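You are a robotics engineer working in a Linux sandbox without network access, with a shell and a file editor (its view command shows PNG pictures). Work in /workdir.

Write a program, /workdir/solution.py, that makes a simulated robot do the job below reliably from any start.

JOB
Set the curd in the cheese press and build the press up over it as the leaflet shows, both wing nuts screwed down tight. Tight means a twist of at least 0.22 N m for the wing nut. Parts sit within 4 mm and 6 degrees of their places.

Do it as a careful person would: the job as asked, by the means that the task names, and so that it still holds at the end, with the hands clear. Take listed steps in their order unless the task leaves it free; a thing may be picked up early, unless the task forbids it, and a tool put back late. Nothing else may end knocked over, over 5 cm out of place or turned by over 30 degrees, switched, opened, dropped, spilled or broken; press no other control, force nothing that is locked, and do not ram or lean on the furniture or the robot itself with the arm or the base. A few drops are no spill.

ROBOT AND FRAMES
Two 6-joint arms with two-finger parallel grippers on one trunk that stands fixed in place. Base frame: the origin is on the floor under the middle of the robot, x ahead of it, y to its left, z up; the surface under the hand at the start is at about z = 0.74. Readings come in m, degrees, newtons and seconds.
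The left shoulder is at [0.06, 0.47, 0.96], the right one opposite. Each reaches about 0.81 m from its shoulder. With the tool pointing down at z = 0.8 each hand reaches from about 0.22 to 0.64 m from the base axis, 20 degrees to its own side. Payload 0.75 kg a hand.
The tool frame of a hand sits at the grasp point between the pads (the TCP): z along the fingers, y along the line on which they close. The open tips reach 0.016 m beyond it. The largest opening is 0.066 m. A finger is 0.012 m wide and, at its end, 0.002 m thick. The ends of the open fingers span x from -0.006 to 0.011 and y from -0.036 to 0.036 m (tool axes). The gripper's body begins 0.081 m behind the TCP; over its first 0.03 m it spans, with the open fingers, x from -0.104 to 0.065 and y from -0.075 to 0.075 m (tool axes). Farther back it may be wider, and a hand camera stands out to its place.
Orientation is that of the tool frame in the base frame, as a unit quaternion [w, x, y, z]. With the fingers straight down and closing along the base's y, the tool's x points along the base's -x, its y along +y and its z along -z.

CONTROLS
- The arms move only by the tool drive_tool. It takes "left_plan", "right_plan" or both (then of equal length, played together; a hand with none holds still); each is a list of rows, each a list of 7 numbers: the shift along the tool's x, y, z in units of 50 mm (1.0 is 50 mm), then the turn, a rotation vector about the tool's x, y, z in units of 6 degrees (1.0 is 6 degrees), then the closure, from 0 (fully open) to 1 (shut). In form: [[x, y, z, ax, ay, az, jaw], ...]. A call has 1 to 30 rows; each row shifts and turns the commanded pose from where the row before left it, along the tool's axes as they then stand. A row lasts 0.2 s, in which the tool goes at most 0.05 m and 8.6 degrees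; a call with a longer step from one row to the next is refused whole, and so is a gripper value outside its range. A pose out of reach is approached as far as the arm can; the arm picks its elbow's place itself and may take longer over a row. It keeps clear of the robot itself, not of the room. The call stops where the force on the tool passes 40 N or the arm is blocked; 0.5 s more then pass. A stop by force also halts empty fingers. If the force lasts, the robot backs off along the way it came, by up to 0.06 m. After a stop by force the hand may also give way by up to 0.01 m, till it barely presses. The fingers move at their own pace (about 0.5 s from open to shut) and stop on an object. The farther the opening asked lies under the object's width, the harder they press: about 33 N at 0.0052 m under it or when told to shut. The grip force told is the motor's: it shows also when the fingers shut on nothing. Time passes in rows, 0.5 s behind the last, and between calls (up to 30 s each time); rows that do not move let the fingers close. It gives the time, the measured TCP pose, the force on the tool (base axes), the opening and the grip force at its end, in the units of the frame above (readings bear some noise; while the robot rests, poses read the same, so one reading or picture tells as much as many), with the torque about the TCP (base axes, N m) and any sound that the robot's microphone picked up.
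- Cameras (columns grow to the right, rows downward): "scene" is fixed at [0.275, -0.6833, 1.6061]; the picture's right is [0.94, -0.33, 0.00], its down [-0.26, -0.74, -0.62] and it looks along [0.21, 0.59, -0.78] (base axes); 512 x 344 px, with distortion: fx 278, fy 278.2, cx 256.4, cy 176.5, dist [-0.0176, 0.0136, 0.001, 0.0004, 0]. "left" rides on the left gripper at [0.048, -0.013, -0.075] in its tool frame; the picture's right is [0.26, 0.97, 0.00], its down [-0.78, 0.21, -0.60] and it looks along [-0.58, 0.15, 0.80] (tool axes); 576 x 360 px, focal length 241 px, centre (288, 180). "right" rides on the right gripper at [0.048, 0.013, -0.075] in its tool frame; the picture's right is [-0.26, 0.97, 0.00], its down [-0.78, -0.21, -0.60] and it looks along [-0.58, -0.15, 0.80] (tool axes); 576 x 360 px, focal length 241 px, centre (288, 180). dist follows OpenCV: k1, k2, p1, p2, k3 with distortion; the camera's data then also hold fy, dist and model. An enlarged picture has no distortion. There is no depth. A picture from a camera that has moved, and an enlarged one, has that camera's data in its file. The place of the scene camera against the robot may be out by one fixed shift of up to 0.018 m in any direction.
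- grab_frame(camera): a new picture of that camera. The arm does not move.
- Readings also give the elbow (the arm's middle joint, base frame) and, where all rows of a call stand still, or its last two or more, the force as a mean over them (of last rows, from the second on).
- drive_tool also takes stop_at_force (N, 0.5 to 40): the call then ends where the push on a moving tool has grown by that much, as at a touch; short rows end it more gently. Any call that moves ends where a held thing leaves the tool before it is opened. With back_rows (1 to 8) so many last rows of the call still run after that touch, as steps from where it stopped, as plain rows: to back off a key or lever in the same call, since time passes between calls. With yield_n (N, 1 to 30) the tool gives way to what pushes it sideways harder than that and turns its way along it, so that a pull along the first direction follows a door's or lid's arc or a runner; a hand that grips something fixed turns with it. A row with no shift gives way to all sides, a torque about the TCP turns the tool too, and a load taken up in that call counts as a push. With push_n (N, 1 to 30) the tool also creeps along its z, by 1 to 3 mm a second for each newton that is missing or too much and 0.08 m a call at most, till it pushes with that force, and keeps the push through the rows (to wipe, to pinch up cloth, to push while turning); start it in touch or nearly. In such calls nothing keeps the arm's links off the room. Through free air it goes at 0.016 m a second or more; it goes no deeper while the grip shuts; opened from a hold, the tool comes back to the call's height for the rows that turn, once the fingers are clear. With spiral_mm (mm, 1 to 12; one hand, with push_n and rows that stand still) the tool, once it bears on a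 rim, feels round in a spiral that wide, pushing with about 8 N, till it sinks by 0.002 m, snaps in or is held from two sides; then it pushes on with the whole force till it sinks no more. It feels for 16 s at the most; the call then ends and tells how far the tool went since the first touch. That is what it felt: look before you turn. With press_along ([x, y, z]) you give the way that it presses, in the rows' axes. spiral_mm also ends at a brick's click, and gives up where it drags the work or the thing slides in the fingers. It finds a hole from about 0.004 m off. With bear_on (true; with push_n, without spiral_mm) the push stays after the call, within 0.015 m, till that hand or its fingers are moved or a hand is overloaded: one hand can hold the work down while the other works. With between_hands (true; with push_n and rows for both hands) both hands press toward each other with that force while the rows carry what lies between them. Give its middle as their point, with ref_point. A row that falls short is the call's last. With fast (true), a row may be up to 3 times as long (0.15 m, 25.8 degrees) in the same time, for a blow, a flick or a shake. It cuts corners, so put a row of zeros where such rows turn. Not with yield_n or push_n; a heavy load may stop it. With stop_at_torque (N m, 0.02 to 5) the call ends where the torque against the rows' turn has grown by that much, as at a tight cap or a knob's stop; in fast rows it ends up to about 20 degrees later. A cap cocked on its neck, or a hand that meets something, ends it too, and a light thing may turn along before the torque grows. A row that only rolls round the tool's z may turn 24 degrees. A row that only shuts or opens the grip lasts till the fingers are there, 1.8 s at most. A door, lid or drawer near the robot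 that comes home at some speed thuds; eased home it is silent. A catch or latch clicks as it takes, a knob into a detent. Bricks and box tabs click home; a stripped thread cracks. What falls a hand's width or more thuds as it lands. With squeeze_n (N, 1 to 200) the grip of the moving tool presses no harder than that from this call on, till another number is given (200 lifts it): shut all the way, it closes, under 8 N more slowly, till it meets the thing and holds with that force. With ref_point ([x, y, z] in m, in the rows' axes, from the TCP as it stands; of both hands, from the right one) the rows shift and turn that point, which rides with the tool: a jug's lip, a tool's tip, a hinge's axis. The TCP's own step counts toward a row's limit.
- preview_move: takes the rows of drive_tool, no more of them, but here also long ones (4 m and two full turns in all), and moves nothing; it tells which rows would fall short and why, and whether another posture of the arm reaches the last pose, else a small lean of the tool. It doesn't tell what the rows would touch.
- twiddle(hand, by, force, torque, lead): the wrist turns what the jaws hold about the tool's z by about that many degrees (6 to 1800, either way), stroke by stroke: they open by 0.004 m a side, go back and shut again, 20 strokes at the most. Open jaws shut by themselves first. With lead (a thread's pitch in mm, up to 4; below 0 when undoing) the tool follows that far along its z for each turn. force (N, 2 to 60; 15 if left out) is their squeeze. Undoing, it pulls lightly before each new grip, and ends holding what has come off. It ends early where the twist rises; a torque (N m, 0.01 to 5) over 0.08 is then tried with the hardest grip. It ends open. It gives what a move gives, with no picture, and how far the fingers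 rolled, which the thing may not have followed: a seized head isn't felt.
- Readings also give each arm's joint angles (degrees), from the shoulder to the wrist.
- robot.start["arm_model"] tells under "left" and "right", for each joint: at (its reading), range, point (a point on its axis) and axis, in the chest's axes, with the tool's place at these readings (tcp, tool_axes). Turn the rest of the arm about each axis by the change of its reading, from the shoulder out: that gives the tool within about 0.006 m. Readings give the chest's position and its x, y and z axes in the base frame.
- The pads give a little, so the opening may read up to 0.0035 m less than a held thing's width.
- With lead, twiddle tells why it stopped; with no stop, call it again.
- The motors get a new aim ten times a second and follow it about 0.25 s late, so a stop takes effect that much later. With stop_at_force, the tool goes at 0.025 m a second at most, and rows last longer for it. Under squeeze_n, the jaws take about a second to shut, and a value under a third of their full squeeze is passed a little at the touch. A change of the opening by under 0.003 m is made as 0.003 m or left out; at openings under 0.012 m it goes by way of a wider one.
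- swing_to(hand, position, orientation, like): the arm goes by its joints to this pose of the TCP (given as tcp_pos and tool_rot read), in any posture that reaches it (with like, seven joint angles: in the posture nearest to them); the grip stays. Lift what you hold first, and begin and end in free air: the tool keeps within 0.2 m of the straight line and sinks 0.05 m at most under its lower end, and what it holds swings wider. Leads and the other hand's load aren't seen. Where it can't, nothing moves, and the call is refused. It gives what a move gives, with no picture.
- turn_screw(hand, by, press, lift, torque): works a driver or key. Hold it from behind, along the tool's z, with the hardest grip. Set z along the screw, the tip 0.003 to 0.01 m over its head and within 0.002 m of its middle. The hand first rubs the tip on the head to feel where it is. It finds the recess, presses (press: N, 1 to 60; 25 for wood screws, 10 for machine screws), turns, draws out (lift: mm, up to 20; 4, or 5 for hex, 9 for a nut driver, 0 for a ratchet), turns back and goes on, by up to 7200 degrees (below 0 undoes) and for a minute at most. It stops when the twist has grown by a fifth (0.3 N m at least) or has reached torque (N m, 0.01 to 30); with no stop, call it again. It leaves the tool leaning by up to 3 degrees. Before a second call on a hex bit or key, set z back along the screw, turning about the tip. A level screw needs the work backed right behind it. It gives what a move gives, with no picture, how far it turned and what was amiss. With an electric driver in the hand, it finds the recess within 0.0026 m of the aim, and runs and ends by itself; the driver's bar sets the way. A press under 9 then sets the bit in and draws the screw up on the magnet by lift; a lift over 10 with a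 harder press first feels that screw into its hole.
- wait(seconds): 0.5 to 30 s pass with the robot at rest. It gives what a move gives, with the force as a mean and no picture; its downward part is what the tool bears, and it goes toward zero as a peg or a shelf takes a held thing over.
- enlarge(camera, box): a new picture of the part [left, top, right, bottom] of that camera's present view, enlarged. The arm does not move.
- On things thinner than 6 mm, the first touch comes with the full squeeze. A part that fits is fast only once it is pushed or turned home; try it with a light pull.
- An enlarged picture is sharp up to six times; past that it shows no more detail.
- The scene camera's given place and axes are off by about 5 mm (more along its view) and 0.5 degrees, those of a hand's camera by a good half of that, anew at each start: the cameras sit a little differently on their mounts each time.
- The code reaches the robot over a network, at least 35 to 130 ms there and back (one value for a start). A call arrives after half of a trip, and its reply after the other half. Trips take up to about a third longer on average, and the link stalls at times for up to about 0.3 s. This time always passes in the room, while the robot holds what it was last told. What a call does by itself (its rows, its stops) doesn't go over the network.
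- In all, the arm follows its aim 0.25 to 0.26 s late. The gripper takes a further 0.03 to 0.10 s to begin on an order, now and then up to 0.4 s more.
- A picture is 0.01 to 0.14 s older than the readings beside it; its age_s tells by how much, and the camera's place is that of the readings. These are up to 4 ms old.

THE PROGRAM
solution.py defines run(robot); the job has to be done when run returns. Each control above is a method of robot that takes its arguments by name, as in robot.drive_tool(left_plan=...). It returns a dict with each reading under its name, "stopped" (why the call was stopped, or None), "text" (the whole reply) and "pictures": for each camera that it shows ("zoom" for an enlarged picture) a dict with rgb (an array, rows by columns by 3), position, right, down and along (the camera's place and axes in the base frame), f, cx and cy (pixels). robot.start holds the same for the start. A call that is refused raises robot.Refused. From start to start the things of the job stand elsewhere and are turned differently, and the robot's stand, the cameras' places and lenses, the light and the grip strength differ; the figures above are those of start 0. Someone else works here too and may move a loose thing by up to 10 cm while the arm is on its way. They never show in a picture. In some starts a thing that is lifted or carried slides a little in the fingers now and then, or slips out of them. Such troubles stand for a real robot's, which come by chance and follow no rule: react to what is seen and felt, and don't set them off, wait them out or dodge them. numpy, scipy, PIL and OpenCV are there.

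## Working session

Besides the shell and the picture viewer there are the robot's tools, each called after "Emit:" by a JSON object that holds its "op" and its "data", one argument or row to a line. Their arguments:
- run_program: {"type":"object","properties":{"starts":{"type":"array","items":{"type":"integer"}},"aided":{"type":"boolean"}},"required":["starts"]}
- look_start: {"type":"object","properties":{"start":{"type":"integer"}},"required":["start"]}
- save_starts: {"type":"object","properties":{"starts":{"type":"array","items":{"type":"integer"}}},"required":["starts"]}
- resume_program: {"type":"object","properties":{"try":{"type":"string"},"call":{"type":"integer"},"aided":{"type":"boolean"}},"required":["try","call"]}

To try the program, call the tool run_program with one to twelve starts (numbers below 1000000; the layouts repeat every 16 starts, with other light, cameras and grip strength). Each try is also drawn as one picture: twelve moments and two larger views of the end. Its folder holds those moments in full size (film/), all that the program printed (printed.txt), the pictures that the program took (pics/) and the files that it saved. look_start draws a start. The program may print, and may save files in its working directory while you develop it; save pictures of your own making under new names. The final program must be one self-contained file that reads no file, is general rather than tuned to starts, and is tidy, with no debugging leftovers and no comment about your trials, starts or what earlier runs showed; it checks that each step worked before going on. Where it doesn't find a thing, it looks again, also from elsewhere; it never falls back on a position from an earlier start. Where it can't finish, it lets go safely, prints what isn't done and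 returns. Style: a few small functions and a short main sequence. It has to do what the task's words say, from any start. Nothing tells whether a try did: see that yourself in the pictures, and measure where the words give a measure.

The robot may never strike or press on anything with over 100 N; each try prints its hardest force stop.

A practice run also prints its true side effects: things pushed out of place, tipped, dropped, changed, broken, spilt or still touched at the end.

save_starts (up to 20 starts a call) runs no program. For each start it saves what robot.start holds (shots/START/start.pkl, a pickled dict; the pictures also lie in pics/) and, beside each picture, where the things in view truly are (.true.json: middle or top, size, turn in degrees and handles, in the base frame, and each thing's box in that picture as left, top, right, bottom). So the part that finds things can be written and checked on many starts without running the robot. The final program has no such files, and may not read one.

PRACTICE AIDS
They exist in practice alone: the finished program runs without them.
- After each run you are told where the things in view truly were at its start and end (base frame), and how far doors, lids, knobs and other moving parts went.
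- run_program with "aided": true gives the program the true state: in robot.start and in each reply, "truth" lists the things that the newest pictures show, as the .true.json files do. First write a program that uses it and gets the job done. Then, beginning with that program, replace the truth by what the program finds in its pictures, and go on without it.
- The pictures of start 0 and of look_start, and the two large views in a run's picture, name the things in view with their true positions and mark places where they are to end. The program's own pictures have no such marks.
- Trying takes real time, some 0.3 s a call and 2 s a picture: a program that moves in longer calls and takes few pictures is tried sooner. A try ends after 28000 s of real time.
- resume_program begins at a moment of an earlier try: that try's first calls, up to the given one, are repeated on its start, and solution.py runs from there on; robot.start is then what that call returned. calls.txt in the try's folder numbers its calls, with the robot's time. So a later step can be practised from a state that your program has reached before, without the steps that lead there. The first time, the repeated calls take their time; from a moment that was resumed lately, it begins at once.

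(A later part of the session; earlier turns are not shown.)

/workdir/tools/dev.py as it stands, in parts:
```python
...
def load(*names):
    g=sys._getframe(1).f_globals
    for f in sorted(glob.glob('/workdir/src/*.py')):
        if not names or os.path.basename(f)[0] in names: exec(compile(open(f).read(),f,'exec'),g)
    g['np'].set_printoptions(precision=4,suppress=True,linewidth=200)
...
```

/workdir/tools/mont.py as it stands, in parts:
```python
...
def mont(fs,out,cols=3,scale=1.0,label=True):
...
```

```bash
cd /workdir; cat src/a_geom.py src/b_view.py src/c_parts.py; cat tools/lib0.py tools/dev.py tools/gfit.py
```

```text
import itertools
import math

import cv2
import numpy as np
from scipy import ndimage, optimize, spatial
from scipy.spatial.transform import Rotation

MM = 0.001
TABLE = 0.74
X, Y, Z = np.eye(3)


# ---------------------------------------------------------------- poses (4 x 4 matrices)

def shift(x=0.0, y=0.0, z=0.0):
    pose = np.eye(4)
    pose[:3, 3] = x, y, z
    return pose


def turn(axis, degrees):
    pose = np.eye(4)
    pose[:3, :3] = cv2.Rodrigues(np.asarray(axis, float) * math.radians(degrees))[0]
    return pose


def place_of(pose):
    return pose[:3, 3]


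def apply(pose, points):
    return np.asarray(points) @ pose[:3, :3].T + pose[:3, 3]


def inverse(pose):
    result = np.eye(4)
    result[:3, :3] = pose[:3, :3].T
    result[:3, 3] = -pose[:3, :3].T @ pose[:3, 3]
    return result


def nudged(pose, step):
    """The pose shifted by step[:3] (m) and turned about its own origin by step[3:] (degrees), in base axes."""
    result = turn(step[3:], 1) @ pose
    result[:3, 3] = pose[:3, 3] + step[:3]
    return result


def step_between(start, end):
    """The step that nudges start to end."""
    spin = Rotation.from_matrix(end[:3, :3] @ start[:3, :3].T).as_rotvec(degrees=True)
    return np.r_[end[:3, 3] - start[:3, 3], spin]


def length(vector):
    return np.linalg.norm(vector, axis=-1)


def unit(vector):
    return vector / (length(vector)[..., None] + 1e-12)


# ---------------------------------------------------------------- solids, given in mm

class Tube:
    """An upright cylinder, with a bore or without."""

    def __init__(self, radius, bottom, top, bore=0.0, at=(0, 0), rims=(0, 1)):
        self.radius, self.bore, self.heights = radius * MM, bore * MM, np.array([bottom, top]) * MM
        self.at, self.rims = np.array([*at, 0]) * MM, rims

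    def edges(self, eye, spacing):
        """Points on the rims and on the outline seen from the eye, and the edge's direction at each."""
        for radius in filter(None, (self.radius, self.bore)):
            angles = np.linspace(0, 2 * np.pi, max(12, int(6.3 * radius / spacing)), endpoint=False)
            outward = np.c_[np.cos(angles), np.sin(angles), 0 * angles]
            for rim in self.rims:
                yield self.at + radius * outward + self.heights[rim] * Z, outward[:, [1, 0, 2]] * [-1, 1, 0]
        x, y, _ = eye - self.at
        if math.hypot(x, y) > 1.05 * self.radius:
            for side in (-1, 1):
                angle = math.atan2(y, x) + side * math.acos(self.radius / math.hypot(x, y))
                foot = self.at + self.radius * np.array([math.cos(angle), math.sin(angle), 0])
                yield segment(foot + self.heights[0] * Z, foot + self.heights[1] * Z, spacing)

    def hides(self, points, eye, margin):
        """Which points' lines of sight pass through the tube, grown by the margin."""
        start, ray = points - self.at, eye - points + 1e-9
        cuts = (self.heights + [-margin, margin] - start[:, 2:]) / ray[:, 2:]
        enter, leave = np.maximum(cuts.min(1), 0), np.minimum(cuts.max(1), 1)
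        a, b, c = (ray[:, :2] ** 2).sum(1), (start * ray)[:, :2].sum(1), (start[:, :2] ** 2).sum(1)
        nearest, *ends = (a * t * t + 2 * b * t + c for t in (np.clip(-b / a, enter, leave), enter, leave))
        in_wall = np.maximum(*ends) > (self.bore - margin) ** 2 if self.bore else True
        return (enter < leave) & (nearest < (self.radius + margin) ** 2) & in_wall


class Block:
    """A convex solid between two polygons of as many corners."""

    def __init__(self, first, second):
        first, second = np.array(first) * MM, np.array(second) * MM
        self.corners = np.r_[first, second]
        self.lines = [*zip(first, np.roll(first, 1, 0)), *zip(second, np.roll(second, 1, 0)), *zip(first, second)]
        self.faces = np.unique(spatial.ConvexHull(self.corners).equations.round(6), axis=0)

    def edges(self, eye, spacing):
        return (segment(a, b, spacing) for a, b in self.lines)

    def hides(self, points, eye, margin):
        outside = points @ self.faces[:, :3].T + self.faces[:, 3] - margin
        rate = (eye - points) @ self.faces[:, :3].T + 1e-12
        enter, leave = np.where(rate < 0, -outside / rate, 0).max(1), np.where(rate > 0, -outside / rate, 1).min(1)
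        return np.maximum(enter, 0) < np.minimum(leave, 1)


def box(xs, ys, zs):
    ring = [(xs[0], ys[0]), (xs[1], ys[0]), (xs[1], ys[1]), (xs[0], ys[1])]
    return Block(*([(x, y, z) for x, y in ring] for z in zs))


def segment(a, b, spacing):
    count = int(length(b - a) / spacing + 0.5)
    return a + (b - a) * (np.arange(count)[:, None] + 0.5) / max(count, 1), np.tile(unit(b - a), (count, 1))


def hidden(solids, pose, points, eye, margin):
    points, eye = apply(inverse(pose), points), apply(inverse(pose), eye)
    return np.any([solid.hides(points, eye, margin) for solid in solids], axis=0)


# ---------------------------------------------------------------- fitting solids to pictures

class View:
    """A picture, the pose of its camera, and the (solids, pose) that may stand in front of what is looked for."""

    def __init__(self, picture, camera, screens=()):
        self.camera, self.eye, self.screens = camera, place_of(camera), list(screens)
        self.focal, self.centre = picture["f"], np.array([picture["cx"], picture["cy"]]) - 0.5
        self.colours = cv2.GaussianBlur(picture["rgb"].astype(np.float32), (0, 0), 0.7)
        self.size = np.array(self.colours.shape[1::-1])
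        gx, gy = (cv2.Sobel(self.colours, -1, *order, scale=1 / 8) for order in ((1, 0), (0, 1)))
        xx, xy, yy = ((a * b).sum(2) for a, b in ((gx, gx), (gx, gy), (gy, gy)))
        faint = (1.5 + 0.03 * cv2.blur(self.colours.sum(2) / 3, (5, 5))) ** 2
        self.grain = np.dstack([xx - yy, 2 * xy]) / (xx + yy + faint)[..., None]

    def project(self, points):
        local = apply(inverse(self.camera), points)
        return self.centre + self.focal * local[..., :2] / np.maximum(local[..., 2:], 1e-3)

    def ray(self, pixels):
        flat = (np.asarray(pixels, float) - self.centre) / self.focal
        return unit(np.concatenate([flat, np.ones_like(flat[..., :1])], -1) @ self.camera[:3, :3].T)

    def shows(self, points, border=2):
        pixels = self.project(points)
        seen = ((pixels >= border) & (pixels < self.size - border)).all(-1)
        for solids, pose, margin in self.screens:
            seen[seen] = ~hidden(solids, pose, points[seen], self.eye, margin)
        return seen

    def outline(self, solids, pose, spacing=4):
        """The solids' visible edge points, their pixels and the edges' normals in the picture."""
        eye = apply(inverse(pose), self.eye)
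        edges = [edge for solid in solids for edge in solid.edges(eye, spacing * length(eye) / self.focal)]
        points, ways = (np.concatenate(part) for part in zip(*edges))
        points, ways = apply(pose, points), ways @ pose[:3, :3].T
        seen = self.shows(points)
        seen[seen] = ~hidden(solids, pose, points[seen], self.eye, -0.1 * MM)
        points, ways, pixels = points[seen], ways[seen], self.project(points[seen])
        return points, pixels, unit(self.project(points + 1e-4 * ways) - pixels)[:, ::-1] * [1, -1]

    def find_edges(self, pixels, normals, reach):
        """How far along its normal the likeliest edge lies from each pixel, and how clear it is (0 to 1)."""
        steps = np.arange(-reach - 1, reach + 1.1, 0.5)
        line = pixels[:, None] + steps[:, None] * normals[:, None]
        profile = sum(sample(self.colours, line + side * normals[:, None, ::-1] * [1, -1]) for side in (-1, 0, 1)) / 3
        slope = length(profile[:, 2:] - profile[:, :-2])
        clear = slope / (slope + 2.5 + 0.04 * profile[:, 1:-1].mean(2))
        before, here, after = slope[:, :-2], slope[:, 1:-1], slope[:, 2:]
        merit = clear[:, 1:-1] ** 2 * np.exp(-(steps[2:-2] / reach) ** 2) * ((here >= before) & (here > after))
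        best = np.arange(len(pixels)), merit.argmax(1)
        finer = 0.25 * (before - after)[best] / np.minimum((before - 2 * here + after)[best], -1e-6)
        return steps[2:-2][best[1]] + np.clip(finer, -0.25, 0.25), clear[:, 1:-1][best] * (merit[best] > 0)

    def slopes(self, points, normals, pivot):
        """Pixels moved along the normals for each part of a step about the pivot."""
        local = apply(inverse(self.camera), points)
        push = np.c_[normals, -(normals * local[:, :2]).sum(1) / local[:, 2]] * self.focal / local[:, 2:]
        push = push @ self.camera[:3, :3].T
        return np.c_[push, np.radians(np.cross(points - pivot, push))]

    def agreement(self, pixels, normals, blur=0.0):
        """How well the picture's edges run as the given ones do: near 0 by chance, 1 at best."""
        grain = cv2.GaussianBlur(self.grain, (0, 0), blur) if blur else self.grain
        x, y = normals[..., 0], normals[..., 1]
        return (sample(grain, pixels) * np.stack([x * x - y * y, 2 * x * y], -1)).sum(-1)


def sample(image, pixels):
    """The image's values at an array of pixels, which need not be whole."""
    flat = np.asarray(pixels, np.float32).reshape(-1, 2)
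    padded = np.resize(flat, (len(flat) // 1024 + 1, 1024, 2))
    values = cv2.remap(image, padded, None, cv2.INTER_LINEAR, borderMode=cv2.BORDER_REPLICATE)
    return values.reshape(-1, *image.shape[2:])[:len(flat)].reshape(*np.shape(pixels)[:-1], *image.shape[2:])


def refine(solids, pose, views, spread, prior=None, reaches=(6, 4, 3, 2, 2, 1.5)):
    """The pose that lays the solids' edges on those of the views, within about the spread of the prior.
    Also gives what the views alone know about it (an inverse covariance)."""
    prior, stiffness = pose if prior is None else prior, np.diag(1 / np.square(spread))
    knowledge = np.zeros((6, 6))
    for reach in reaches:
        rows = []
        for view in views:
            points, pixels, normals = view.outline(solids, pose)
            if len(points):
                noise = math.hypot(0.4, 0.15 * MM * view.focal / length(place_of(pose) - view.eye))
                rows.append(np.c_[view.slopes(points, normals, place_of(pose)),
                                  *view.find_edges(pixels, normals, reach), np.full(len(points), 3 * noise)])
        if not rows:
            break
        slopes, (gaps, clear, noise) = np.concatenate(rows)[:, :6], np.concatenate(rows)[:, 6:].T
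        step, pull = np.zeros(6), stiffness @ step_between(pose, prior)
        for _ in range(4):
            weights = clear ** 2 / (1 + ((gaps - slopes @ step) / (0.4 * reach)) ** 2) ** 2 / noise ** 2
            knowledge = slopes.T * weights @ slopes
            step = np.linalg.solve(knowledge + stiffness, slopes.T * weights @ gaps + pull)
        pose = nudged(pose, step)
    return pose, knowledge


def match(solids, pose, views):
    """How well the solids at this pose agree with the views (0 to 1), and at how many points."""
    scores = np.concatenate([view.agreement(*view.outline(solids, pose)[1:]) for view in views])
    return scores.sum() / (len(scores) + 3), len(scores)


def slide(solids, pose, view, radius, count=1):
    """The poses, at the same distance and up to radius pixels off, at which the solids best suit the view."""
    _, pixels, normals = view.outline(solids, pose)
    keep = np.linspace(0, len(pixels) - 1, min(len(pixels), 250)).astype(int)
    stride = max(1.0, radius / 24)
    grid = np.arange(-radius, radius + 0.1, stride)
    offsets = np.stack(np.meshgrid(grid, grid), -1)
    scores = view.agreement(pixels[keep] + offsets[:, :, None], normals[keep], 0.7 * stride).sum(-1) / (len(keep) + 3)
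    peaks = np.argwhere(scores == ndimage.maximum_filter(scores, 5))
    peaks = peaks[np.argsort(-scores[tuple(peaks.T)])[:count]]
    ray = place_of(pose) - view.eye
    middle = pixels.mean(0) if len(pixels) else view.centre
    swings = [np.degrees(np.cross(view.ray(middle), view.ray(middle + offsets[tuple(peak)]))) for peak in peaks]
    return [(scores[tuple(peak)], shift(*np.cross(np.radians(swing), ray)) @ pose) for peak, swing in zip(peaks, swings)]


# ---------------------------------------------------------------- the parts and the hand (mm; a part's origin is at its foot)

ROD_X, ROD_TOP, PLATE = 96, 230, 22
RODS = [[Tube(4, PLATE + 7, ROD_TOP - 23, at=(x, 0), rims=(1,)), Tube(4, ROD_TOP - 23, ROD_TOP - 1, at=(x, 0), rims=(1,)),
         Tube(3, ROD_TOP - 1, ROD_TOP, at=(x, 0), rims=(1,))] for x in (-ROD_X, ROD_X)]
BASE = [box((-130, 130), (-85, 85), (0, PLATE)), *RODS[0], *RODS[1],
        *(Tube(6.9, PLATE, PLATE + 7, at=(x, 0), rims=(1,)) for x in (-ROD_X, ROD_X)),
        *(Tube(4, PLATE, PLATE + 6.5, at=at) for at in itertools.product((-53.4, 53.4), repeat=2))]


def fingers(opening):
    """The fingers' tapered ends, in the tool frame."""
    tip = [(-1.3, 0, 16), (8.7, 0, 16), (8.7, 1.5, 16), (-1.3, 1.5, 16)]
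    root = [(-21.5, 5.4, -45), (20.5, 6.3, -45), (21.1, 27.9, -45), (-21.5, 27.9, -45)]
    return [Block(*([(x, side * (opening / MM / 2 + y), z) for x, y, z in ring] for ring in (tip, root))) for side in (-1, 1)]


def knuckles(opening):
    """The fingers' thick rear parts."""
    return [box((-25, 32), sorted(side * (opening / MM / 2 + y) for y in (6, 27)), (-70, -44)) for side in (-1, 1)]


def camera_mount(side):
    """The hand camera's pose in the tool frame as it is built, before it is measured."""
    sign = 1 if side == "left" else -1
    return shift(0.0484, -0.0129 * sign, -0.074) @ turn(Z, 90 - 14.84 * sign) @ turn(X, -36.64)
import numpy as np, pickle
from scipy.spatial.transform import Rotation as Rot
def qR(q): return Rot.from_quat([q[1],q[2],q[3],q[0]]).as_matrix()
def Rq(R):
    q=Rot.from_matrix(R).as_quat(); return [q[3],q[0],q[1],q[2]]
def Rz(a): return Rot.from_euler('z',a,degrees=True).as_matrix()
def Ry(a): return Rot.from_euler('y',a,degrees=True).as_matrix()
def Rx(a): return Rot.from_euler('x',a,degrees=True).as_matrix()
DOWN=np.diag([-1.,1,-1])
LOG=[]
class Arm:
    def __init__(s,robot,side):
        s.robot,s.side=robot,side; s.jaw=0.; s.take(robot.start); s.cp=s.p.copy(); s.cR=s.R.copy()
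    def take(s,r):
        s.r=r; s.p=np.array(r[s.side+'_tcp_pos']); s.R=qR(r[s.side+'_tool_rot']); s.q=np.array(r[s.side+'_joint angles']); s.F=np.array(r[s.side+'_force']); s.op=r[s.side+'_opening']
    def rows(s,p,R,step=0.04,turn=8,p0=None,R0=None):
        p0=s.cp if p0 is None else p0; R0=s.cR if R0 is None else R0
        rv=Rot.from_matrix(R0.T@R).as_rotvec()
        n=max(1,int(np.ceil(max(np.linalg.norm(p-p0)/step,np.degrees(np.linalg.norm(rv))/turn))))
        out=[]
        for i in range(n):
            Ri=R0@Rot.from_rotvec(rv*i/n).as_matrix()
            out.append([*(Ri.T@(p-p0)/n/0.05),*(np.degrees(rv)/n/6),s.jaw])
        return [[float(v) for v in r] for r in out]
    def drive(s,rows,**k):
        r=s.robot.drive_tool(**{s.side+'_plan':rows},**k); s.take(r); return r
    def go(s,p,R,**k):
        p=np.array(p,float)
        r=s.drive(s.rows(p,R),**k); s.cp=p.copy(); s.cR=R.copy()
        if r['stopped']: print(s.side,'go',p.round(4),r['stopped'])
        return r
    def snap(s,box=None,tag=''):
        r=s.robot.grab_frame(camera=s.side) if box is None else s.robot.enlarge(camera=s.side,box=box)
        pic=r['pictures'][s.side if box is None else 'zoom']
        LOG.append(dict(side=s.side,pic=pic,p=s.p,R=s.R,q=s.q,op=s.op,tag=tag,box=box,truth=r.get('truth')))
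        return pic
def dump(): pickle.dump(LOG,open('log.pkl','wb'))

def camR(side):
    sg=1 if side=='left' else -1
    C=np.array([[0.26*sg,0.97,0],[-0.78,0.21*sg,-0.6],[-0.58,0.15*sg,0.8]]).T
    U,_,V=np.linalg.svd(C); return U@V, np.array([0.048,-0.013*sg,-0.075])
def proj(pic,P):
    C=np.array([pic['right'],pic['down'],pic['along']]); v=(np.asarray(P)-pic['position'])@C.T
    return np.stack([pic['cx']+pic['f']*v[...,0]/v[...,2],pic['cy']+pic['f']*v[...,1]/v[...,2]],-1)
def zbox(u,z):
    w,h=576/z,360/z; x=np.clip(u[0]-w/2,0,576-w); y=np.clip(u[1]-h/2,0,360-h)
    return [int(round(x)),int(round(y)),int(round(x+w)),int(round(y+h))]
def ik(side,p,R):
    sg=1 if side=='right' else -1
    w=p-0.1997*R[:,2]-np.array([0.06,-0.47*sg,0.96]); d=np.linalg.norm(w)
    if d>0.6: return None
    az=np.degrees(np.arctan2(w[1],w[0])); U,F=0.3058,0.3
    bend=np.degrees(np.arccos((d*d-U*U-F*F)/(2*U*F)))
    up=np.degrees(np.arctan2(np.hypot(w[0],w[1]),w[2])-np.arccos((d*d+U*U-F*F)/(2*U*d)))
    M=(Rz(az)@Ry(up+bend)).T@R
    a,b,c=Rot.from_matrix(M).as_euler('ZYZ',degrees=True)
    return np.array([az*sg,up-11.23,0,bend+11.23,a,b,c])
def lookpose(side,eye,target,roll=0,row=70):
    C,c=camR(side)
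    ray=np.array([0,(row-180)/241.3,1]); ray/=np.linalg.norm(ray); rt=C@ray
    d=target-eye; d/=np.linalg.norm(d)
    R0=Rz(roll)@DOWN
    R=Rot.align_vectors([d],[R0@rt])[0].as_matrix()@R0
    return eye-R@c,R
import sys,pickle,json,glob,time
sys.path.insert(0,'/workdir/tools')
from mont import mont
import os
def load(*names):
    g=sys._getframe(1).f_globals
    for f in sorted(glob.glob('/workdir/src/*.py')):
        if not names or os.path.basename(f)[0] in names: exec(compile(open(f).read(),f,'exec'),g)
    g['np'].set_printoptions(precision=4,suppress=True,linewidth=200)
import numpy as np, cv2
def campose(pic):
    T=np.eye(4); M=np.array([pic['right'],pic['down'],pic['along']]).T; U,_,V=np.linalg.svd(M); T[:3,:3]=U@V; T[:3,3]=pic['position']; return T
def draw(view,items,scale=1,crop=None):
    im=np.clip(view.colours,0,255).astype(np.uint8).copy()
    if scale!=1: im=cv2.resize(im,None,fx=scale,fy=scale,interpolation=cv2.INTER_CUBIC)
    for k,(solids,pose) in enumerate(items):
        _,px,_=view.outline(solids,pose,4/scale)
        for u in (px+0.5)*scale-0.5:
            x,y=int(round(u[0])),int(round(u[1]))
            if 0<=y<im.shape[0] and 0<=x<im.shape[1]: im[y,x]=[(0,255,0),(0,255,255),(255,0,255),(255,255,0)][k%4]
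    return im
from dev import *
load('a','b')
def joint_fit(make,par,free,obs,spread,reaches=(4,3,2,2,1.5,1.5),psd=2.0,verbose=True):
    """obs: list of [view,pose,prior]. Fits shape params (mm) and poses."""
    par=dict(par); par0=dict(par); nf=len(free)
    for reach in reaches:
        S=make(**par); H=np.eye(nf)/psd**2; g=np.array([(par0[k]-par[k])/psd**2 for k in free]); keep=[]
        for o in obs:
            v,T,T0=o; eye=apply(inverse(T),v.eye); sp=3*length(eye)/v.focal
            pts,px,n=v.outline(S,T,3)
            if len(pts)<5: keep.append(None); continue
            gaps,clear=v.find_edges(px,n,reach)
            J=v.slopes(pts,n,place_of(T)); G=np.zeros((len(pts),nf))
            allp=lambda S_:[np.concatenate([e[0] for e in s.edges(eye,sp)]) for s in S_]
            a0=allp(S); P0=np.concatenate(a0); idx=spatial.cKDTree(apply(T,P0)).query(pts)[1]
            for j,k in enumerate(free):
                for h in (1e-4,-1e-4):
                    a1=allp(make(**{**par,k:par[k]+h}))
                    if all(len(x)==len(y) for x,y in zip(a0,a1)): break
                G[:,j]=((v.project(apply(T,np.concatenate(a1)[idx]))-px)*n).sum(1)/h
            w=clear**2/(1+(gaps/(0.4*reach))**2)**2/1.5**2
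            St=np.diag(1/np.square(spread)); A=J.T*w@J+St; b=J.T*w@gaps+St@step_between(T,T0); Cc=J.T*w@G
            Ai=np.linalg.inv(A); H+=G.T*w@G-Cc.T@Ai@Cc; g+=G.T*w@gaps-Cc.T@Ai@b; keep.append((Ai,b,Cc))
        d=np.linalg.solve(H,g)
        for k,x in zip(free,d): par[k]+=x
        for o,kk in zip(obs,keep):
            if kk: o[1]=nudged(o[1],kk[0]@(kk[1]-kk[2]@d))
    sd=np.sqrt(np.diag(np.linalg.inv(H)))
    if verbose: print({k:'%.2f+-%.2f'%(par[k],s) for k,s in zip(free,sd)})
    return par
```

View /workdir/start0/pics/000_scene.png

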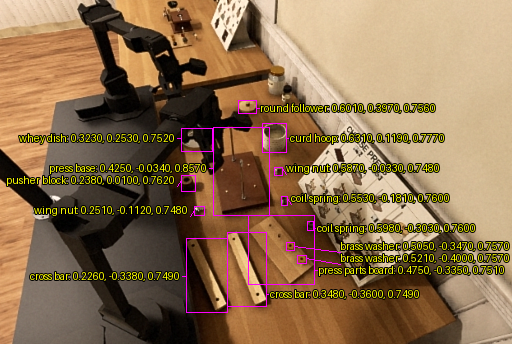

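```bash
cd /workdir; ls start0/pics shots/0 shots/0/pics pics | head -100; cat shots/0/pics/*scene.true.json | head -c 6000
```

```text
pics:
all_scene.png
cal.pkl
m.png
m1.png

shots/0:
pics
start.pkl

shots/0/pics:
000_left.json
000_left.png
000_left.true.json
000_right.json
000_right.png
000_right.true.json
000_scene.json
000_scene.png
000_scene.true.json

start0/pics:
000_left.json
000_left.png
000_right.json
000_right.png
000_scene.json
000_scene.png
{"time_s": 0.0, "things": [{"name": "press base", "centre": [0.425, -0.034, 0.857], "size": [0.26, 0.17, 0.233], "yaw": -95.0, "tilt": 0, "foot_top_z": [0.74, 0.973], "box": [213, 127, 269, 215]}, {"name": "whey dish", "centre": [0.323, 0.253, 0.752], "size": [0.14, 0.14, 0.024], "yaw": 163.0, "tilt": 0, "foot_top_z": [0.74, 0.764], "box": [181, 128, 212, 151]}, {"name": "curd hoop", "centre": [0.631, 0.119, 0.777], "size": [0.098, 0.098, 0.075], "yaw": -166.0, "tilt": 0, "foot_top_z": [0.74, 0.815], "box": [262, 123, 286, 152]}, {"name": "round follower", "centre": [0.601, 0.397, 0.756], "size": [0.089, 0.089, 0.032], "yaw": 79.0, "tilt": 0, "foot_top_z": [0.74, 0.772], "box": [238, 100, 256, 113]}, {"name": "pusher block", "centre": [0.238, 0.01, 0.762], "size": [0.044, 0.042, 0.045], "yaw": -37.0, "tilt": 0, "foot_top_z": [0.74, 0.785], "box": [181, 175, 195, 191]}, {"name": "cross bar", "centre": [0.226, -0.338, 0.749], "size": [0.236, 0.034, 0.018], "yaw": -80.0, "tilt": 0, "foot_top_z": [0.74, 0.758], "box": [186, 238, 227, 312]}, {"name": "coil spring", "centre": [0.553, -0.181, 0.76], "size": [0.018, 0.018, 0.04], "yaw": -81.0, "tilt": 0, "foot_top_z": [0.74, 0.78], "box": [281, 196, 287, 205]}, {"name": "coil spring", "centre": [0.598, -0.303, 0.76], "size": [0.018, 0.018, 0.04], "yaw": -8.0, "tilt": 0, "foot_top_z":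 [0.74, 0.78], "box": [307, 221, 313, 230]}, {"name": "cross bar", "centre": [0.348, -0.36, 0.749], "size": [0.236, 0.034, 0.018], "yaw": -85.0, "tilt": 0, "foot_top_z": [0.74, 0.758], "box": [227, 232, 266, 306]}, {"name": "brass washer", "centre": [0.505, -0.347, 0.757], "size": [0.026, 0.026, 0.003], "yaw": -73.0, "tilt": 0, "foot_top_z": [0.756, 0.759], "box": [286, 242, 294, 250]}, {"name": "brass washer", "centre": [0.521, -0.4, 0.757], "size": [0.026, 0.026, 0.003], "yaw": -73.0, "tilt": 0, "foot_top_z": [0.756, 0.759], "box": [297, 255, 306, 263]}, {"name": "wing nut", "centre": [0.587, -0.033, 0.748], "size": [0.041, 0.017, 0.021], "yaw": 37.0, "tilt": 90, "foot_top_z": [0.74, 0.757], "box": [274, 167, 282, 175]}, {"name": "wing nut", "centre": [0.251, -0.112, 0.748], "size": [0.041, 0.017, 0.021], "yaw": 26.0, "tilt": 90, "foot_top_z": [0.74, 0.757], "box": [194, 206, 204, 215]}, {"name": "press parts board", "centre": [0.475, -0.335, 0.751], "size": [0.22, 0.1, 0.022], "yaw": -73.0, "tilt": 0, "foot_top_z": [0.74, 0.762], "box": [248, 215, 314, 284]}]}
```

```bash
cd /workdir; cat > tools/g7.py <<'E'
from dev import *
load('a','b','c')
L=pickle.load(open('/workdir/runs/008_start3/log.pkl','rb'))
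for i,e in enumerate(L):
    t=e.get('thing')
    print(i,e['side'],e['tag'],e['box'],t and (t['name'],t['centre'],t['yaw'],t['tilt']), np.round(e['pic']['position'],3), round(e['pic']['f']))
E
python3 tools/g7.py; cat tools/mont.py; cat tools/e4.py
```

```text
0 right w None None [ 0.228 -0.35   1.094] 241
1 right cross bar [153, 0, 426, 171] ('cross bar', [0.269, -0.268, 0.749], -86.0, 0) [ 0.228 -0.35   1.094] 508
2 right w None None [ 0.29  -0.588  1.048] 241
3 right cross bar [178, 4, 395, 140] ('cross bar', [0.269, -0.268, 0.749], -86.0, 0) [ 0.29  -0.588  1.049] 639
4 right w None None [ 0.498 -0.206  1.111] 241
5 right coil spring [239, 44, 335, 104] ('coil spring', [0.579, -0.141, 0.76], -81.0, 0) [ 0.498 -0.206  1.111] 1448
6 right w None None [ 0.456 -0.385  1.05 ] 241
7 right coil spring [241, 50, 337, 110] ('coil spring', [0.579, -0.141, 0.76], -81.0, 0) [ 0.456 -0.385  1.05 ] 1448
8 right w None None [ 0.285 -0.01   1.093] 241
9 right coil spring [245, 43, 341, 103] ('coil spring', [0.232, 0.04, 0.76], 133.0, 0) [ 0.285 -0.01   1.093] 1448
10 right w None None [-0.022 -0.077  1.059] 241
11 right coil spring [242, 49, 338, 109] ('coil spring', [0.232, 0.04, 0.76], 133.0, 0) [-0.022 -0.077  1.059] 1448
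12 right w None None [ 0.354 -0.272  1.094] 241
13 right cross bar [149, 0, 428, 174] ('cross bar', [0.351, -0.269, 0.749], -96.0, 0) [ 0.354 -0.272  1.094] 498
14 right w None None [ 0.101 -0.098  1.066] 241
15 right cross bar [181, 9, 399, 146] ('cross bar', [0.351, -0.269, 0.749], -96.0, 0) [ 0.101 -0.098  1.066] 634
16 right w None None [ 0.507 -0.301  1.097] 241
17 right brass washer [240, 42, 336, 102] ('brass washer', [0.487, -0.249, 0.757], -90.0, 0) [ 0.507 -0.301  1.097] 1448
18 right w None None [ 0.214 -0.198  1.054] 241
19 right brass washer [241, 47, 337, 107] ('brass washer', [0.487, -0.249, 0.757], -90.0, 0) [ 0.214 -0.198  1.054] 1448
20 right w None None [ 0.475 -0.359  1.093] 241
21 right brass washer [239, 45, 335, 105] ('brass washer', [0.487, -0.304, 0.757], -90.0, 0) [ 0.475 -0.359  1.093] 1448
22 right w None None [ 0.226 -0.446  1.062] 241
23 right brass washer [238, 47, 334, 107] ('brass washer', [0.487, -0.304, 0.757], -90.0, 0) [ 0.226 -0.446  1.062] 1448
24 right w None None [ 0.488 -0.288  1.102] 241
25 right wing nut [243, 45, 339, 105] ('wing nut', [0.529, -0.194, 0.748], 144.0, 90) [ 0.488 -0.288  1.102] 1448
26 right w None None [ 0.237 -0.145  1.055] 241
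27 right wing nut [239, 45, 335, 105] ('wing nut', [0.529, -0.194, 0.748], 144.0, 90) [ 0.237 -0.145  1.055] 1448
28 right w None None [ 0.504 -0.435  1.095] 241
29 right wing nut [237, 48, 333, 108] ('wing nut', [0.568, -0.353, 0.748], 42.0, 90) [ 0.504 -0.435  1.095] 1448
30 right w None None [ 0.471 -0.626  1.055] 241
31 right wing nut [240, 43, 336, 103] ('wing nut', [0.568, -0.353, 0.748], 42.0, 90) [ 0.471 -0.626  1.055] 1448
32 right w None None [ 0.401 -0.18   1.093] 241
33 right press parts board [161, 0, 419, 162] ('press parts board', [0.463, -0.228, 0.751], -90.0, 0) [ 0.401 -0.18   1.094] 536
34 right w None None [ 0.378 -0.489  1.048] 241
35 right press parts board [177, 6, 399, 144] ('press parts board', [0.463, -0.228, 0.751], -90.0, 0) [ 0.378 -0.489  1.048] 626
36 right w None None [ 0.338 -0.081  1.18 ] 241
import sys,glob
from PIL import Image, ImageDraw
def mont(fs,out,cols=3,scale=1.0,label=True):
    ims=[Image.open(f).convert('RGB') if isinstance(f,str) else Image.fromarray(f) for f in fs]
    w=int(max(i.width for i in ims)*scale); h=int(max(i.height for i in ims)*scale)
    rows=(len(ims)+cols-1)//cols
    W=Image.new('RGB',(w*min(cols,len(ims)),h*rows))
    for i,(im,f) in enumerate(zip(ims,fs)):
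        if scale!=1: im=im.resize((int(im.width*scale),int(im.height*scale)),Image.LANCZOS)
        if label: ImageDraw.Draw(im).text((3,3),f.split('/')[-1] if isinstance(f,str) else str(i),fill=(0,255,255))
        W.paste(im,((i%cols)*w,(i//cols)*h))
    W.save(out)
if __name__=='__main__':
    cols=int(sys.argv[1]); scale=float(sys.argv[2])
    mont(sys.argv[3:],'/workdir/pics/m.png',cols,scale)
def run(robot):
    rng=np.random.default_rng(1)
    A={'right':Arm(robot,'right'),'left':Arm(robot,'left')}
    home={'right':[0.3,-0.38,1.06],'left':[0.3,0.38,1.06]}
    for s,a in A.items():
        a.jaw=1
        a.go([a.p[0]-0.02,a.p[1]+(0.02 if s=='left' else -0.02),max(a.p[2],1.03)],DOWN); a.go(home[s],DOWN)
    T=[t for t in robot.start['truth'] if t['name'] not in('leaflet',)]
    b=[t for t in T if t['name']=='press base'][0]
    Rb=Rz(b['yaw']); cb=np.array([*b['centre'][:2],0.74])
    T=[t for t in T if t is not b]+[dict(name='rod',centre=cb+Rb@[0.1,0,0.22],size=[0.03]),dict(name='foot',centre=cb+Rb@[0.075,0.03,0.02],size=[0.08])]
    for s,a in A.items():
        for t in T:
            c=np.array(t['centre'])
            if (c[1]>0.1)!=(s=='left'): continue
            for lo,hi in ((70,90),(35,48)):
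                for k in range(3000):
                    el=np.radians(rng.uniform(lo,hi)); az=rng.uniform(0,6.28); d=rng.uniform(.18,.3+k/10000)
                    eye=c+d*np.array([np.cos(el)*np.cos(az),np.cos(el)*np.sin(az),np.sin(el)])
                    p,R=lookpose(s,eye,c,rng.uniform(-70,70)+(50 if s=='right' else -50),row=75)
                    q=ik(s,p,R)
                    if q is None or p[2]<1.01 or p[0]>0.55 or q[3]<30 or not 25<q[5]<118 or abs(q[4])>70 or abs(q[6])>150 or R[2,2]>-0.6: continue
                    a.go(p,R); a.drive([[0]*6+[1]]*2)
                    pic=a.snap(tag='w')
                    z=float(np.clip(300/(241*(max(t['size'])*0.8+0.02)/d),1.5,6))
                    a.snap(zbox(proj(pic,c),z),tag=t['name']); LOG[-1]['thing']=t
                    break
        a.go(home[s],DOWN)
    dump()Traceback (most recent call last):
  File "/workdir/tools/g7.py", line 6, in <module>
    print(i,e['side'],e['tag'],e['box'],t and (t['name'],t['centre'],t['yaw'],t['tilt']), np.round(e['pic']['position'],3), round(e['pic']['f']))
                                                                     ~^^^^^^^
KeyError: 'yaw'
```

```bash
cd /workdir; cat > tools/g7.py <<'E'
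from dev import *
load('a','b','c')
L=pickle.load(open('/workdir/runs/008_start3/log.pkl','rb'))
ims=[]
for i,e in enumerate(L):
    t=e.get('thing')
    if t and i>36: print(i,e['side'],e['tag'],t and (t['name'],t['centre'],t.get('yaw'),t.get('tilt')), np.round(e['pic']['position'],3), round(e['pic']['f']))
mont([L[i]['pic']['rgb'] for i in (25,27,29,31,17,19,5,7,35)],'/workdir/pics/m.png',3,1)
E
python3 tools/g7.py
```

```text
37 right rod ('rod', array([ 0.3878, -0.0689,  0.96  ]), None, None) [ 0.338 -0.081  1.18 ] 1448
39 right rod ('rod', array([ 0.3878, -0.0689,  0.96  ]), None, None) [ 0.199 -0.055  1.102] 1448
41 right foot ('foot', array([ 0.419 , -0.0455,  0.76  ]), None, None) [ 0.307 -0.05   1.096] 1259
43 right foot ('foot', array([ 0.419 , -0.0455,  0.76  ]), None, None) [0.145 0.023 1.048] 1448
45 left whey dish ('whey dish', [0.28, 0.263, 0.752], -91.0, 0) [0.252 0.3   1.091] 777
47 left whey dish ('whey dish', [0.28, 0.263, 0.752], -91.0, 0) [0.222 0.528 1.054] 924
49 left curd hoop ('curd hoop', [0.58, 0.236, 0.777], 161.0, 0) [0.484 0.267 1.08 ] 976
51 left curd hoop ('curd hoop', [0.58, 0.236, 0.777], 161.0, 0) [0.338 0.129 1.051] 1168
53 left round follower ('round follower', [0.522, 0.427, 0.756], 103.0, 0) [0.513 0.422 1.094] 1112
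55 left round follower ('round follower', [0.522, 0.427, 0.756], 103.0, 0) [0.23  0.41  1.073] 1404
57 left pusher block ('pusher block', [0.325, 0.443, 0.762], 125.0, 0) [0.328 0.461 1.096] 1448
59 left pusher block ('pusher block', [0.325, 0.443, 0.762], 125.0, 0) [0.27  0.705 1.047] 1448
```

View /workdir/pics/m.png

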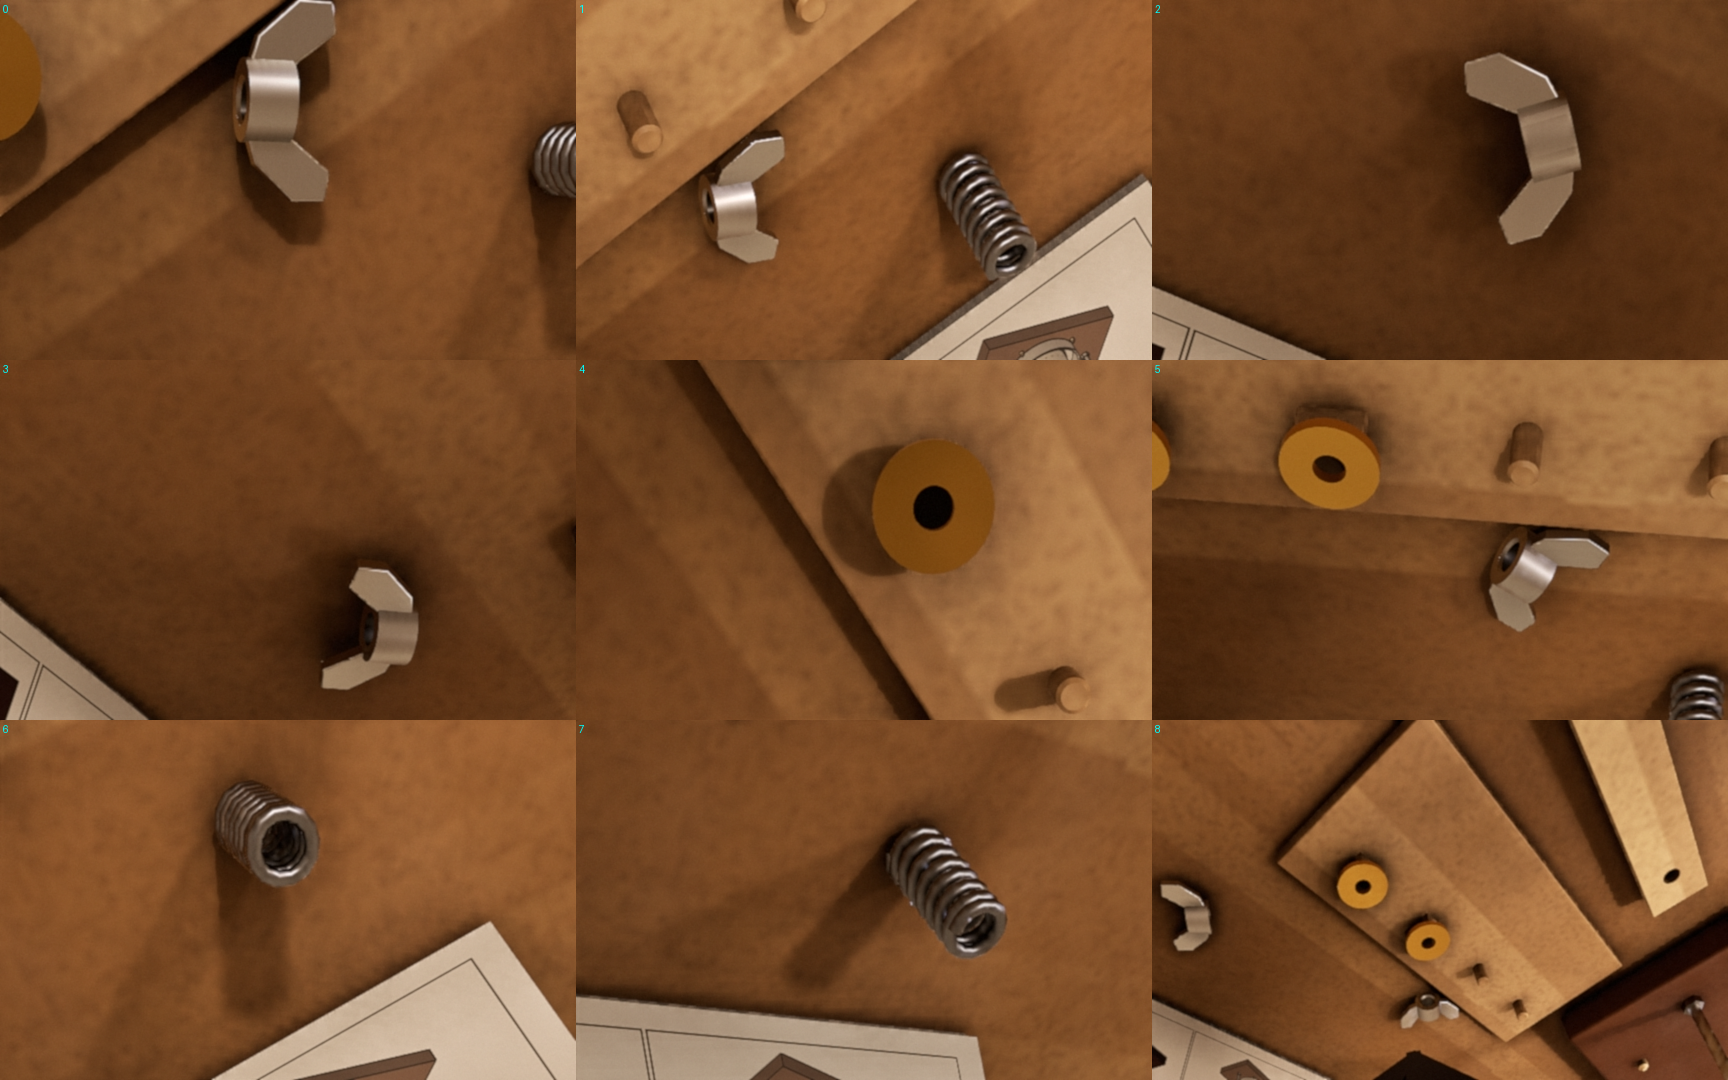

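```bash
cd /workdir; cat > tools/g8.py <<'E'
from dev import *
load('a','b','c')
L=pickle.load(open('/workdir/runs/008_start3/log.pkl','rb'))
ims=[cv2.resize(L[i]['pic']['rgb'][y:y+240,x:x+240],None,fx=3,fy=3,interpolation=cv2.INTER_CUBIC) for i,x,y in ((25,170,0),(29,250,30))]
mont(ims,'/workdir/pics/m.png',2,1)
mont([L[i]['pic']['rgb'] for i in (45,47,49,51,53,55,57,59,37,39,1,3)],'/workdir/pics/m1.png',3,1)
E
python3 tools/g8.py
```

```text
(no output)
```

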